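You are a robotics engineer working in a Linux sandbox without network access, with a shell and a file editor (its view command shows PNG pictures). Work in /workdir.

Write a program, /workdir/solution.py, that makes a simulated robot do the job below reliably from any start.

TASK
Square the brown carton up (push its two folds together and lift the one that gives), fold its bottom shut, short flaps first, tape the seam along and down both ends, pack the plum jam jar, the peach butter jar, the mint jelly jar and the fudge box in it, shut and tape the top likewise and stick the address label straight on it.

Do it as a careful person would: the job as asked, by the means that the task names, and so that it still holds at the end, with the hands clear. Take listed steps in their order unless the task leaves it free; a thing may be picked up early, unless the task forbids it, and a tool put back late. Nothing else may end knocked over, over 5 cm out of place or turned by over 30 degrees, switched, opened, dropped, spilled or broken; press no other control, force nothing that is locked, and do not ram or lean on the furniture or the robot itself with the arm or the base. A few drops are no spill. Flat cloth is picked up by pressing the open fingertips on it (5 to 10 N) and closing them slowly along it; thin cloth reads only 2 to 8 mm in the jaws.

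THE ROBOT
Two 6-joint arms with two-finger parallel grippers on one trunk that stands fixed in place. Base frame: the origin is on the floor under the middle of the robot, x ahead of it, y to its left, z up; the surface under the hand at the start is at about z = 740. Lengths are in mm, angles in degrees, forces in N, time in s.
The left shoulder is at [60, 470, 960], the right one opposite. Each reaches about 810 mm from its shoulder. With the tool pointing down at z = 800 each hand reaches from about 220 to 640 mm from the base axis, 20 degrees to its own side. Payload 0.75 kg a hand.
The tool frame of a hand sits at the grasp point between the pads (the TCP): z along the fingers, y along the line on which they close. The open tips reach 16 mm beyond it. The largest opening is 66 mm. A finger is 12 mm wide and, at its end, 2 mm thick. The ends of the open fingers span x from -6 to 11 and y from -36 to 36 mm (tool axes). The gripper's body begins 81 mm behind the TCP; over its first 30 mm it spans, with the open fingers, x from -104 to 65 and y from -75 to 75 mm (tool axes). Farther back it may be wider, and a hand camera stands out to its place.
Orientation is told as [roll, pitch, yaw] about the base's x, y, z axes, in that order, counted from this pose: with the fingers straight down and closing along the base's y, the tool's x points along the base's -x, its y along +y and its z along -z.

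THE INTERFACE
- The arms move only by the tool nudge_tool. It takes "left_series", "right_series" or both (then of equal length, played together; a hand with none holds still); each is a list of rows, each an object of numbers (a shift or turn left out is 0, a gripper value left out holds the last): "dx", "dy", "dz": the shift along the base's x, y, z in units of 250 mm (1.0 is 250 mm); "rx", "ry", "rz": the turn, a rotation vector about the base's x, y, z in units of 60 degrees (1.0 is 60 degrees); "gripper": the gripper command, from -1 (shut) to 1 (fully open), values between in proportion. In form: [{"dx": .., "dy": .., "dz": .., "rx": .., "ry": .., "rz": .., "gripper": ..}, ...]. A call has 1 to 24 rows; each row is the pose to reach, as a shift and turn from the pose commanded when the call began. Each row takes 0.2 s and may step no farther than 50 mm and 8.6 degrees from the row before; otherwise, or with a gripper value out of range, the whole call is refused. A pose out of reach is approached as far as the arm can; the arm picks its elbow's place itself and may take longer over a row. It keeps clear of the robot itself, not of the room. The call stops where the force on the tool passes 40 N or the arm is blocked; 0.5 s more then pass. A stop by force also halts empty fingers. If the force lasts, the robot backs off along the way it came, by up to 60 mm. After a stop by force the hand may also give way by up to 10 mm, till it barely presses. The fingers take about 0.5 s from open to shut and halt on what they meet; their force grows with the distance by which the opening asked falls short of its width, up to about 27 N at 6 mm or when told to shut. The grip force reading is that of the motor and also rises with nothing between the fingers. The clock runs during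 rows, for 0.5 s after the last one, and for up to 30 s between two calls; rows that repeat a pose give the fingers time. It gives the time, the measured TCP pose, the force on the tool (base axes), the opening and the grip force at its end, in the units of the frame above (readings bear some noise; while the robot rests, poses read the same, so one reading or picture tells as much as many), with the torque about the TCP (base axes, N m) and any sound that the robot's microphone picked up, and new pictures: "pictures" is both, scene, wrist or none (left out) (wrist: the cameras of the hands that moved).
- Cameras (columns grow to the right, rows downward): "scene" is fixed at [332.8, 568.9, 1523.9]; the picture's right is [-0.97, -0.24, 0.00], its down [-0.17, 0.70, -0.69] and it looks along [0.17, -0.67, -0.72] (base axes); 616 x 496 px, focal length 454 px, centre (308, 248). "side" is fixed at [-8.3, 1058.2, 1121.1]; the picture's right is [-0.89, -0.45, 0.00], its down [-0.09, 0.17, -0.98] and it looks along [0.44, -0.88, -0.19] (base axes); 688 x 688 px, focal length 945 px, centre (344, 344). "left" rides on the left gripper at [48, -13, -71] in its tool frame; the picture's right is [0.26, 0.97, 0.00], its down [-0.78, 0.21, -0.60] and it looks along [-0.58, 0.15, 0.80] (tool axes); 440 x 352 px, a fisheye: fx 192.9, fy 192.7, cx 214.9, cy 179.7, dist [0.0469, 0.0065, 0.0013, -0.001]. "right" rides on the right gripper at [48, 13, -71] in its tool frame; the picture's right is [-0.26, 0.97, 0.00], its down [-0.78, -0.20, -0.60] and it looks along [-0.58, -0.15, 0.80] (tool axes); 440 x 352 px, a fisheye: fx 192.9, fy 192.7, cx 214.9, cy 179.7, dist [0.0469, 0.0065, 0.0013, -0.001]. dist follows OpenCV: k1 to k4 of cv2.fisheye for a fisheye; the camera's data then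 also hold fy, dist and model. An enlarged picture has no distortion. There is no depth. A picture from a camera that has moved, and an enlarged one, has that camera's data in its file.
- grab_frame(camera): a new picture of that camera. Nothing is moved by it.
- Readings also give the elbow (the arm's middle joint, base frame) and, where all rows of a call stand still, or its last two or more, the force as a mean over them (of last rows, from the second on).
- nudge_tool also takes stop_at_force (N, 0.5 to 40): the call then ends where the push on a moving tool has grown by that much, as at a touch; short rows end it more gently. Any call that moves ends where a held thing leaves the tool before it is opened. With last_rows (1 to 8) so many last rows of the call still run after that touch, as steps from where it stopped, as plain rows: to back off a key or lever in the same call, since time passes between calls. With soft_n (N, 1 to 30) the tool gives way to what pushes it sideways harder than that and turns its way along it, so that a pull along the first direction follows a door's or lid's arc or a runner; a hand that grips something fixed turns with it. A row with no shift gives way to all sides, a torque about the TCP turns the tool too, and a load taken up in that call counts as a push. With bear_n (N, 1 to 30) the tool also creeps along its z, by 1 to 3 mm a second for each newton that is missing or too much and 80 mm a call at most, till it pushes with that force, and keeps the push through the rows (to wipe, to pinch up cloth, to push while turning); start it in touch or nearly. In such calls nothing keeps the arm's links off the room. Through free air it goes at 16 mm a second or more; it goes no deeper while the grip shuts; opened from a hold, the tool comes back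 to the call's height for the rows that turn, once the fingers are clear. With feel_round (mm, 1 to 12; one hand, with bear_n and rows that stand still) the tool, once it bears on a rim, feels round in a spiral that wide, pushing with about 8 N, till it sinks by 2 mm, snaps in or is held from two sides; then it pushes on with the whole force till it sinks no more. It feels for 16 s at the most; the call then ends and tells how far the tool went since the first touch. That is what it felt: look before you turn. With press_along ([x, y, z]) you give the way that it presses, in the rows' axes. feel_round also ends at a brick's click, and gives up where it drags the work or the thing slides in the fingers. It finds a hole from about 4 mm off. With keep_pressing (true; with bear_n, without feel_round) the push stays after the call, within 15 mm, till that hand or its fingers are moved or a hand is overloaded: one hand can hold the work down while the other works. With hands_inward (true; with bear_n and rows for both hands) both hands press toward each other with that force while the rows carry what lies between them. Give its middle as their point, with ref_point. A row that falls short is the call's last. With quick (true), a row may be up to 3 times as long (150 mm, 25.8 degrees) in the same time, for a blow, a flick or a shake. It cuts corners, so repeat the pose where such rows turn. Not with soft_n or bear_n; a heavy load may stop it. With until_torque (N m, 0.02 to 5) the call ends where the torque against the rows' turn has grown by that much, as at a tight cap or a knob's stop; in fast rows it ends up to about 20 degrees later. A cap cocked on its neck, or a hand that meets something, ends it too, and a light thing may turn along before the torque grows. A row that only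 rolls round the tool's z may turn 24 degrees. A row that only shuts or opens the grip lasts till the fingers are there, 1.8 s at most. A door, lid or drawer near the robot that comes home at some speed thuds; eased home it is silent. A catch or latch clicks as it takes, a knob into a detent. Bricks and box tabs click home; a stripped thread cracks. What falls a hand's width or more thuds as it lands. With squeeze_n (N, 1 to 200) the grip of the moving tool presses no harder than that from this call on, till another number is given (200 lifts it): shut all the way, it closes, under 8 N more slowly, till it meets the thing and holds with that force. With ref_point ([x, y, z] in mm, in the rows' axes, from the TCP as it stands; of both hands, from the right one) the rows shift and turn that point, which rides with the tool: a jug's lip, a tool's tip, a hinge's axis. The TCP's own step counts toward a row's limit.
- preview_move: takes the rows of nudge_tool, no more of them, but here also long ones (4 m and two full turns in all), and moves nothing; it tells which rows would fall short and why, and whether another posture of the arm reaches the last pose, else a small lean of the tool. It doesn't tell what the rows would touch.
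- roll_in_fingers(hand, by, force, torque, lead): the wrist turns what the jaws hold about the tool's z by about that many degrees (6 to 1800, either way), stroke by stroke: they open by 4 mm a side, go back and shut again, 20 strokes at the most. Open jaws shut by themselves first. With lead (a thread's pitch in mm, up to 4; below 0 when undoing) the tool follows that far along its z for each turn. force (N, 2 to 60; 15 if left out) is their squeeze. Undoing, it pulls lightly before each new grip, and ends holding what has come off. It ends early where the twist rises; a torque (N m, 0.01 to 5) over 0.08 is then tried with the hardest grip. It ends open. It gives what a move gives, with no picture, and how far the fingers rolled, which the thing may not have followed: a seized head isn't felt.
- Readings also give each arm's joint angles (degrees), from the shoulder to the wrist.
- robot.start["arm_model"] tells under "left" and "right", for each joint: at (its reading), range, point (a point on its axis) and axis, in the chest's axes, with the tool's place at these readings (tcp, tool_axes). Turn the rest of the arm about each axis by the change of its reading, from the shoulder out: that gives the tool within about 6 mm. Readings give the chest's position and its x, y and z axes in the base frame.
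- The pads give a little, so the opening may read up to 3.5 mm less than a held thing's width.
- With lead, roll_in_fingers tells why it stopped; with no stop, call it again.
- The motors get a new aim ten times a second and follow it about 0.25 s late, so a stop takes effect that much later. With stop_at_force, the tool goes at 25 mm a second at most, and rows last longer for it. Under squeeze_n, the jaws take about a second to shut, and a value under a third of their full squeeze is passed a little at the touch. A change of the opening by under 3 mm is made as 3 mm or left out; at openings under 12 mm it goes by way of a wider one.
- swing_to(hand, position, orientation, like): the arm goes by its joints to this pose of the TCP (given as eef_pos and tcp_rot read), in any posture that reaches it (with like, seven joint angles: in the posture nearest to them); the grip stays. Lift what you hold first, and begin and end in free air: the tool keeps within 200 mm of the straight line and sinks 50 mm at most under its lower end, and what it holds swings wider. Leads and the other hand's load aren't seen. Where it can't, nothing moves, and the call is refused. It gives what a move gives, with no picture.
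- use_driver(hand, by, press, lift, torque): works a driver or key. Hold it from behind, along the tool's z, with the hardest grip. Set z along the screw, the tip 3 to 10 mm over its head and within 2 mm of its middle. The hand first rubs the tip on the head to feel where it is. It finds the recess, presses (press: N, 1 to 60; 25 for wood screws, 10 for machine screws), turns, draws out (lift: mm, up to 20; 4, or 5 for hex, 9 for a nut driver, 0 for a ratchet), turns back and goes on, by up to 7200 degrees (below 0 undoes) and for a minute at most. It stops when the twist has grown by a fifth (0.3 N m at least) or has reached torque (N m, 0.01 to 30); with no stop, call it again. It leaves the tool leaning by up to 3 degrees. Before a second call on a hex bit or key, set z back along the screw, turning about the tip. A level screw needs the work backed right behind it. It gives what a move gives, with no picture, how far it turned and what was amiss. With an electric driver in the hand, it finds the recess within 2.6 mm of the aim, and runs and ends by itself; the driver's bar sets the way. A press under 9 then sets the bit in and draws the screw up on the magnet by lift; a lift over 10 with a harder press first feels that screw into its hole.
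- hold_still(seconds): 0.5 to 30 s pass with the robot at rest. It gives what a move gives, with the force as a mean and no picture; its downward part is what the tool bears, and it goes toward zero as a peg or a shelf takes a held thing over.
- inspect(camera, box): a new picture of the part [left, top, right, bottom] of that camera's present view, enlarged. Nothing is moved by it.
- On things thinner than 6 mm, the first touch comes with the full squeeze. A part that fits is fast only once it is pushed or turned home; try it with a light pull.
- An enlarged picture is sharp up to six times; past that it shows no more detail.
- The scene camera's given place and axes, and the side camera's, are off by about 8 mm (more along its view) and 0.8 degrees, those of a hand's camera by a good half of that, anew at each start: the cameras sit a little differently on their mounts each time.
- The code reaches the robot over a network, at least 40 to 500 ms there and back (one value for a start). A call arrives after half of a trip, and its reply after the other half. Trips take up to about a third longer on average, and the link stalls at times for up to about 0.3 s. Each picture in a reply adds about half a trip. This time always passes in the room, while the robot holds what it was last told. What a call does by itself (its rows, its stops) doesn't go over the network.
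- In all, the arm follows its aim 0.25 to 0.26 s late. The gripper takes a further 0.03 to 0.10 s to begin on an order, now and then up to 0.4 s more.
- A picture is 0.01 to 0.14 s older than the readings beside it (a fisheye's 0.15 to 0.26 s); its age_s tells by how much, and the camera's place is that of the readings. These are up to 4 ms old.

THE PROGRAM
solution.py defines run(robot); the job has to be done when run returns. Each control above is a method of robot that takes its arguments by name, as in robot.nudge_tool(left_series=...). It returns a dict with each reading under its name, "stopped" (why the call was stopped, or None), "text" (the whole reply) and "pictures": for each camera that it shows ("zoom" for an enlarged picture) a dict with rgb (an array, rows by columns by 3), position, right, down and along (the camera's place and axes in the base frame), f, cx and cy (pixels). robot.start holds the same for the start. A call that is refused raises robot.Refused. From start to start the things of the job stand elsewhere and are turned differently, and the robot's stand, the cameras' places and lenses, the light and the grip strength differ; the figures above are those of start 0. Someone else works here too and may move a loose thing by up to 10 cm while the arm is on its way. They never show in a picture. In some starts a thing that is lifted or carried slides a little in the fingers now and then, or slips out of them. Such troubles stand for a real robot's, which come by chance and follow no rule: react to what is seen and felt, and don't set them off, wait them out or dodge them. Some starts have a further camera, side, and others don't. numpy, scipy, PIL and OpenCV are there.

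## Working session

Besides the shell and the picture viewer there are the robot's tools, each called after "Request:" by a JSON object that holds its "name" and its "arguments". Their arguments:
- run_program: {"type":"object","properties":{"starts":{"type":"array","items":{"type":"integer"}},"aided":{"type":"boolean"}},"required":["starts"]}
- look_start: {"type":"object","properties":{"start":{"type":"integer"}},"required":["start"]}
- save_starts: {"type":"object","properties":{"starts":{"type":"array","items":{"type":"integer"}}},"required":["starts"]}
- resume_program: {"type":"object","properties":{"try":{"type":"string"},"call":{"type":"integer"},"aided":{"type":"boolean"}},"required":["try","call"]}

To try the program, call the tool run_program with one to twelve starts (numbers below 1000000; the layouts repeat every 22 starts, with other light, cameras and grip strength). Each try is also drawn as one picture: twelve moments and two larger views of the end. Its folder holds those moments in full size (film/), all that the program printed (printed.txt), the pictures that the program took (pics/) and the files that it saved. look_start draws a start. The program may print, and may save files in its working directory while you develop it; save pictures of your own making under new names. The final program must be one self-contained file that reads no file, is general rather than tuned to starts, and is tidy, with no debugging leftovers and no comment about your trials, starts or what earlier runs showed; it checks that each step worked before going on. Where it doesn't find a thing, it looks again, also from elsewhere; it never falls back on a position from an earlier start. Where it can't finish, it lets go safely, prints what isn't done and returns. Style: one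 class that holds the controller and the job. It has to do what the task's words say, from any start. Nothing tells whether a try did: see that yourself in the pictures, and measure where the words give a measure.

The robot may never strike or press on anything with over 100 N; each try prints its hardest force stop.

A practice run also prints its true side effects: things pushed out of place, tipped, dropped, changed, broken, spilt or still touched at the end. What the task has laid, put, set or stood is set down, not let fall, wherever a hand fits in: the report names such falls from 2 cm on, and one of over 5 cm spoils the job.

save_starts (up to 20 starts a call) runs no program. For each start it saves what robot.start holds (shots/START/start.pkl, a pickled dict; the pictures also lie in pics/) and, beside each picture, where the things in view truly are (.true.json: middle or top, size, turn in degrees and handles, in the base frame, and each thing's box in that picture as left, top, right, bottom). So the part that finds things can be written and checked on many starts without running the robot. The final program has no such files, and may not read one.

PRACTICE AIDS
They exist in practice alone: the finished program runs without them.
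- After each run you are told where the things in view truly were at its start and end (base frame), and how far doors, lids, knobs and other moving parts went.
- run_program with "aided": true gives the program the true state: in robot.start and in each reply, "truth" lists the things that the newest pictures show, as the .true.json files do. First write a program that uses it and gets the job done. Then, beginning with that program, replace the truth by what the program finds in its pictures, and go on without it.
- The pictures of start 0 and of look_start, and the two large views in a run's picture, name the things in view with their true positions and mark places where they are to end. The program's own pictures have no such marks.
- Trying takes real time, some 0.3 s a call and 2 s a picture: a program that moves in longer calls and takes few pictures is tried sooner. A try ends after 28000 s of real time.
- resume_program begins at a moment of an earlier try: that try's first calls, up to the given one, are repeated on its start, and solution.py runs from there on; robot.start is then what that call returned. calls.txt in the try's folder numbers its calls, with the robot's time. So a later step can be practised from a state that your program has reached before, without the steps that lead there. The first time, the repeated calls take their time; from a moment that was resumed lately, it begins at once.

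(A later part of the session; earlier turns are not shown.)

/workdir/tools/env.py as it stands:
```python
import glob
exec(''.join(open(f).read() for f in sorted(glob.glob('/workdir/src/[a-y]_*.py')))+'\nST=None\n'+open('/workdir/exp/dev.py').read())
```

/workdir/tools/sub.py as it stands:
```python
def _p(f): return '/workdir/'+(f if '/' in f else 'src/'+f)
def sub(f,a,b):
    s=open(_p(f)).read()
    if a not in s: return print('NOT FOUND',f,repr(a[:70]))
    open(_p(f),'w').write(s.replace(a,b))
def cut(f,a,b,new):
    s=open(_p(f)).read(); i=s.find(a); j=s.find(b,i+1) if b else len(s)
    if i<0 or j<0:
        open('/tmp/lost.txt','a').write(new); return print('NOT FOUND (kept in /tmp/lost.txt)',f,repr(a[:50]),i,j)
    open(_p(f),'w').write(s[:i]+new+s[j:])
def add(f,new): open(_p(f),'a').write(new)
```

```bash
cd /workdir && ls && cat /tmp/ed.py && cat /tmp/v.py
```

```text
data
exp
final
lg
lib.py
mk
old
pics
pv
runs
shots
solution.py
src
st
start0
tools
view
exec(open('/workdir/tools/sub.py').read())
sub('a_geometry',"""LIKENESS = {CARTON""","""# What tells a colour: sums of warmth, redness and brightness with these weights exceed a bound.
SIGNS = {RED: [(0, 1, 0, .45)], ORANGE: [(1, 0, 0, .5), (0, -1, 0, -.45)],
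         BROWN: [(1, 0, 0, .25), (0, -1, 0, -.45)], GOLD: [(1, 0, 0, .17), (-1, 0, 0, -.78), (0, -1, 0, -.15)],
         **dict(zip(GLASS.values(), ([(0, 1.3, -.25, .3)], [(1, 0, 0, .7)], [(-.3, -1, 0, .22)])))}
LIKENESS = {CARTON""")
sub('a_geometry',"""GUN_SOLIDS = [(RED, cuboid(65, 10, -15, 15)), (ORANGE, cylinder(130, 25, 53, -27, 28)),
              (RED, cylinder(130, 25, 37, 27, 27))]
""","""# The coloured parts of the things that can fall over; a part without a colour only hides others.
SOLIDS = {GUN: [(RED, cuboid(65, 10, -15, 15)), (ORANGE, cylinder(130, 25, 53, -27, 28)),
                (RED, cylinder(130, 25, 37, 27, 27))],
          **{jar: [(GLASS[jar], cylinder(0, 0, 26, -33, 21)), (GOLD, cylinder(0, 0, 25, 22, 33)),
                   (None, cylinder(0, 0, 17, 33, 33))] for jar in JARS}}
GUN_PLATE = None, np.array([(u, v, -28) for u, v in ((60, -25), (60, 25), (150, 30), (240, -25), (235, -48))])
# How these things can rest: their turn, and the height of their roll's or body's middle.
RESTS = {GUN: {None: (np.eye(3), 29), 'flipped': (rx(180), 28), 'standing': (ry(-20.5) @ rx(-90), 53)},
         **dict.fromkeys(JARS, {None: (np.eye(3), 33), 'lying': (ry(90), 26)})}
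""")
cut('e_fit',"        warmth, redness, _, seen = np.moveaxis(self.tints(view), 2, 0)","    def outline_score","""        tints = self.tints(view)
        return tints[..., 3] * np.maximum(self.has_colour(tints, colour), -self.clear_of_hands(view))

    @staticmethod
    def has_colour(tints, colour):
        signs = np.array(SIGNS[colour], np.float32)
        return np.clip((tints[..., :3] @ signs[:, :3].T - signs[:, 3]).min(-1) / .13, -1, 1)

""")
sub('e_fit',"sorted({colour for colour, _ in solids})","sorted({colour for colour, _ in solids if colour})")
sub('e_fit',"""                for colour, corners in solids:
                    local""","""                for colour, corners in sorted(solids, key=lambda solid: -math.dist(solid[1].mean(0), eye)):
                    local""")
sub('e_fit',"colours.index(colour) + 1, shift=4)","colours.index(colour) + 1 if colour else 0, shift=4)")
sub('e_fit',"in GUN_SOLIDS]","in SOLIDS[GUN]]")
add('e_fit','''
    def fit_fallen(self, name, views, centre, span):
        """How purely its colours fill a thing's outline, how it rests, its middle and its yaw."""
        parts = SOLIDS[name] + [GUN_PLATE] * (name == GUN)
        colour, bulk = parts[name == GUN]
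        grid = level_grid(vec(*centre[:2], TABLE + 40), *np.add(span, 40), 4)
        blob = cv2.blur(self.has_colour(self.top_view(views, grid), colour), (13, 13))
        for other, (place, _) in self.things.items():
            if other != name:
                blob -= 2 * (outside(grid, *place[:2], 0, 0, 110 if other == CARTON else 32) < 0)
        spot = grid[np.unravel_index(blob.argmax(), blob.shape)]

        def solids(x, rest):
            turn, height = RESTS[name][rest]
            return [(colour, (corners - bulk.mean(0)) @ (rz(x[2]) @ turn).T + (*x[:2], TABLE + height))
                    for colour, corners in parts]

        score = self.outline_score(views, [part for yaw in range(0, 360, 90)
                                           for part in solids((*spot[:2], yaw), None)], .15)
        fits = []
        for rest in RESTS[name]:
            def fit(x):
                return score(solids(x, rest))[0]

            tried = [vec(spot[0] + x, spot[1] + y, yaw)
                     for x, y, yaw in itertools.product((-16, 0, 16), (-16, 0, 16), range(0, 360, 20))]
            for start in sorted(tried, key=fit)[-3:]:
                x = self.best_fit(fit, start, vec(10, 10, 12))
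                fits.append((*score(solids(x, rest)), rest, x))
        self.fits = fits
        _, purity, rest, x = max(fits, key=lambda fit: fit[0])
        return purity, rest, vec(*x[:2], TABLE + RESTS[name][rest][1]), wrap(x[2])
''')
exec(open('/workdir/tools/env.py').read()); exec(open('/workdir/tools/data.py').read())
from multiprocessing import Pool
def one(a):
    run,s,name=a; b,vs=run_views(run,s); tn=TN.get(name,name)
    vs=[v for v in vs if v.get('name')==name and 'drop' in v] if run==90 else [v for v in vs if v['by']=='search'][-1:]
    ts=[v['truth'][tn] for v in vs if tn in v['truth']]
    if not ts: return ''
    t=ts[0]; c=Dev.own(b,t['centre']); b.things=vs[0]['things']; o='%d %s tilt %2d '%(s,name[:4],t['tilt'])
    for n in (1,3):
        t0=time.time(); f,r,p,y=b.fit_fallen(name,vs[:n],c+(20,20,0),(130,130))
        if name==GUN: p=p+rz(y)@RESTS[GUN][r][0]@(GUN_CENTRE-(130,25,0)); y-=t['yaw']+b.gauge[2]
        o+='| %.2f %s e%2d y%4d '%(f,r,np.linalg.norm((p-c)[:2]),wrap(y))+str([int(max(x[0] for x in b.fits if x[2]==r)) for r in RESTS[name]])
    return o+' %.0fs'%(time.time()-t0)
with Pool(2) as P:
    for o in P.map(one,[(90,s,j) for j in JARS+(GUN,) for s in range(110,120)]+[(88,167,JARS[1])]):
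        if o: print(o)
```

```bash
cd /workdir && ./final && cmp solution.py old/final_run89.py && echo same; wc -l src/*.py solution.py
```

```text
1914 lines; longest 109
same
   292 src/a_geometry.py
   263 src/b_control.py
    87 src/c_calibrate.py
    93 src/d_see.py
   144 src/e_fit.py
   139 src/j_find.py
   249 src/k_open.py
   216 src/m_pack.py
   167 src/n_shut.py
   176 src/o_tape.py
    72 src/p_label.py
    53 src/x_job.py
  1914 solution.py
  3865 total
```

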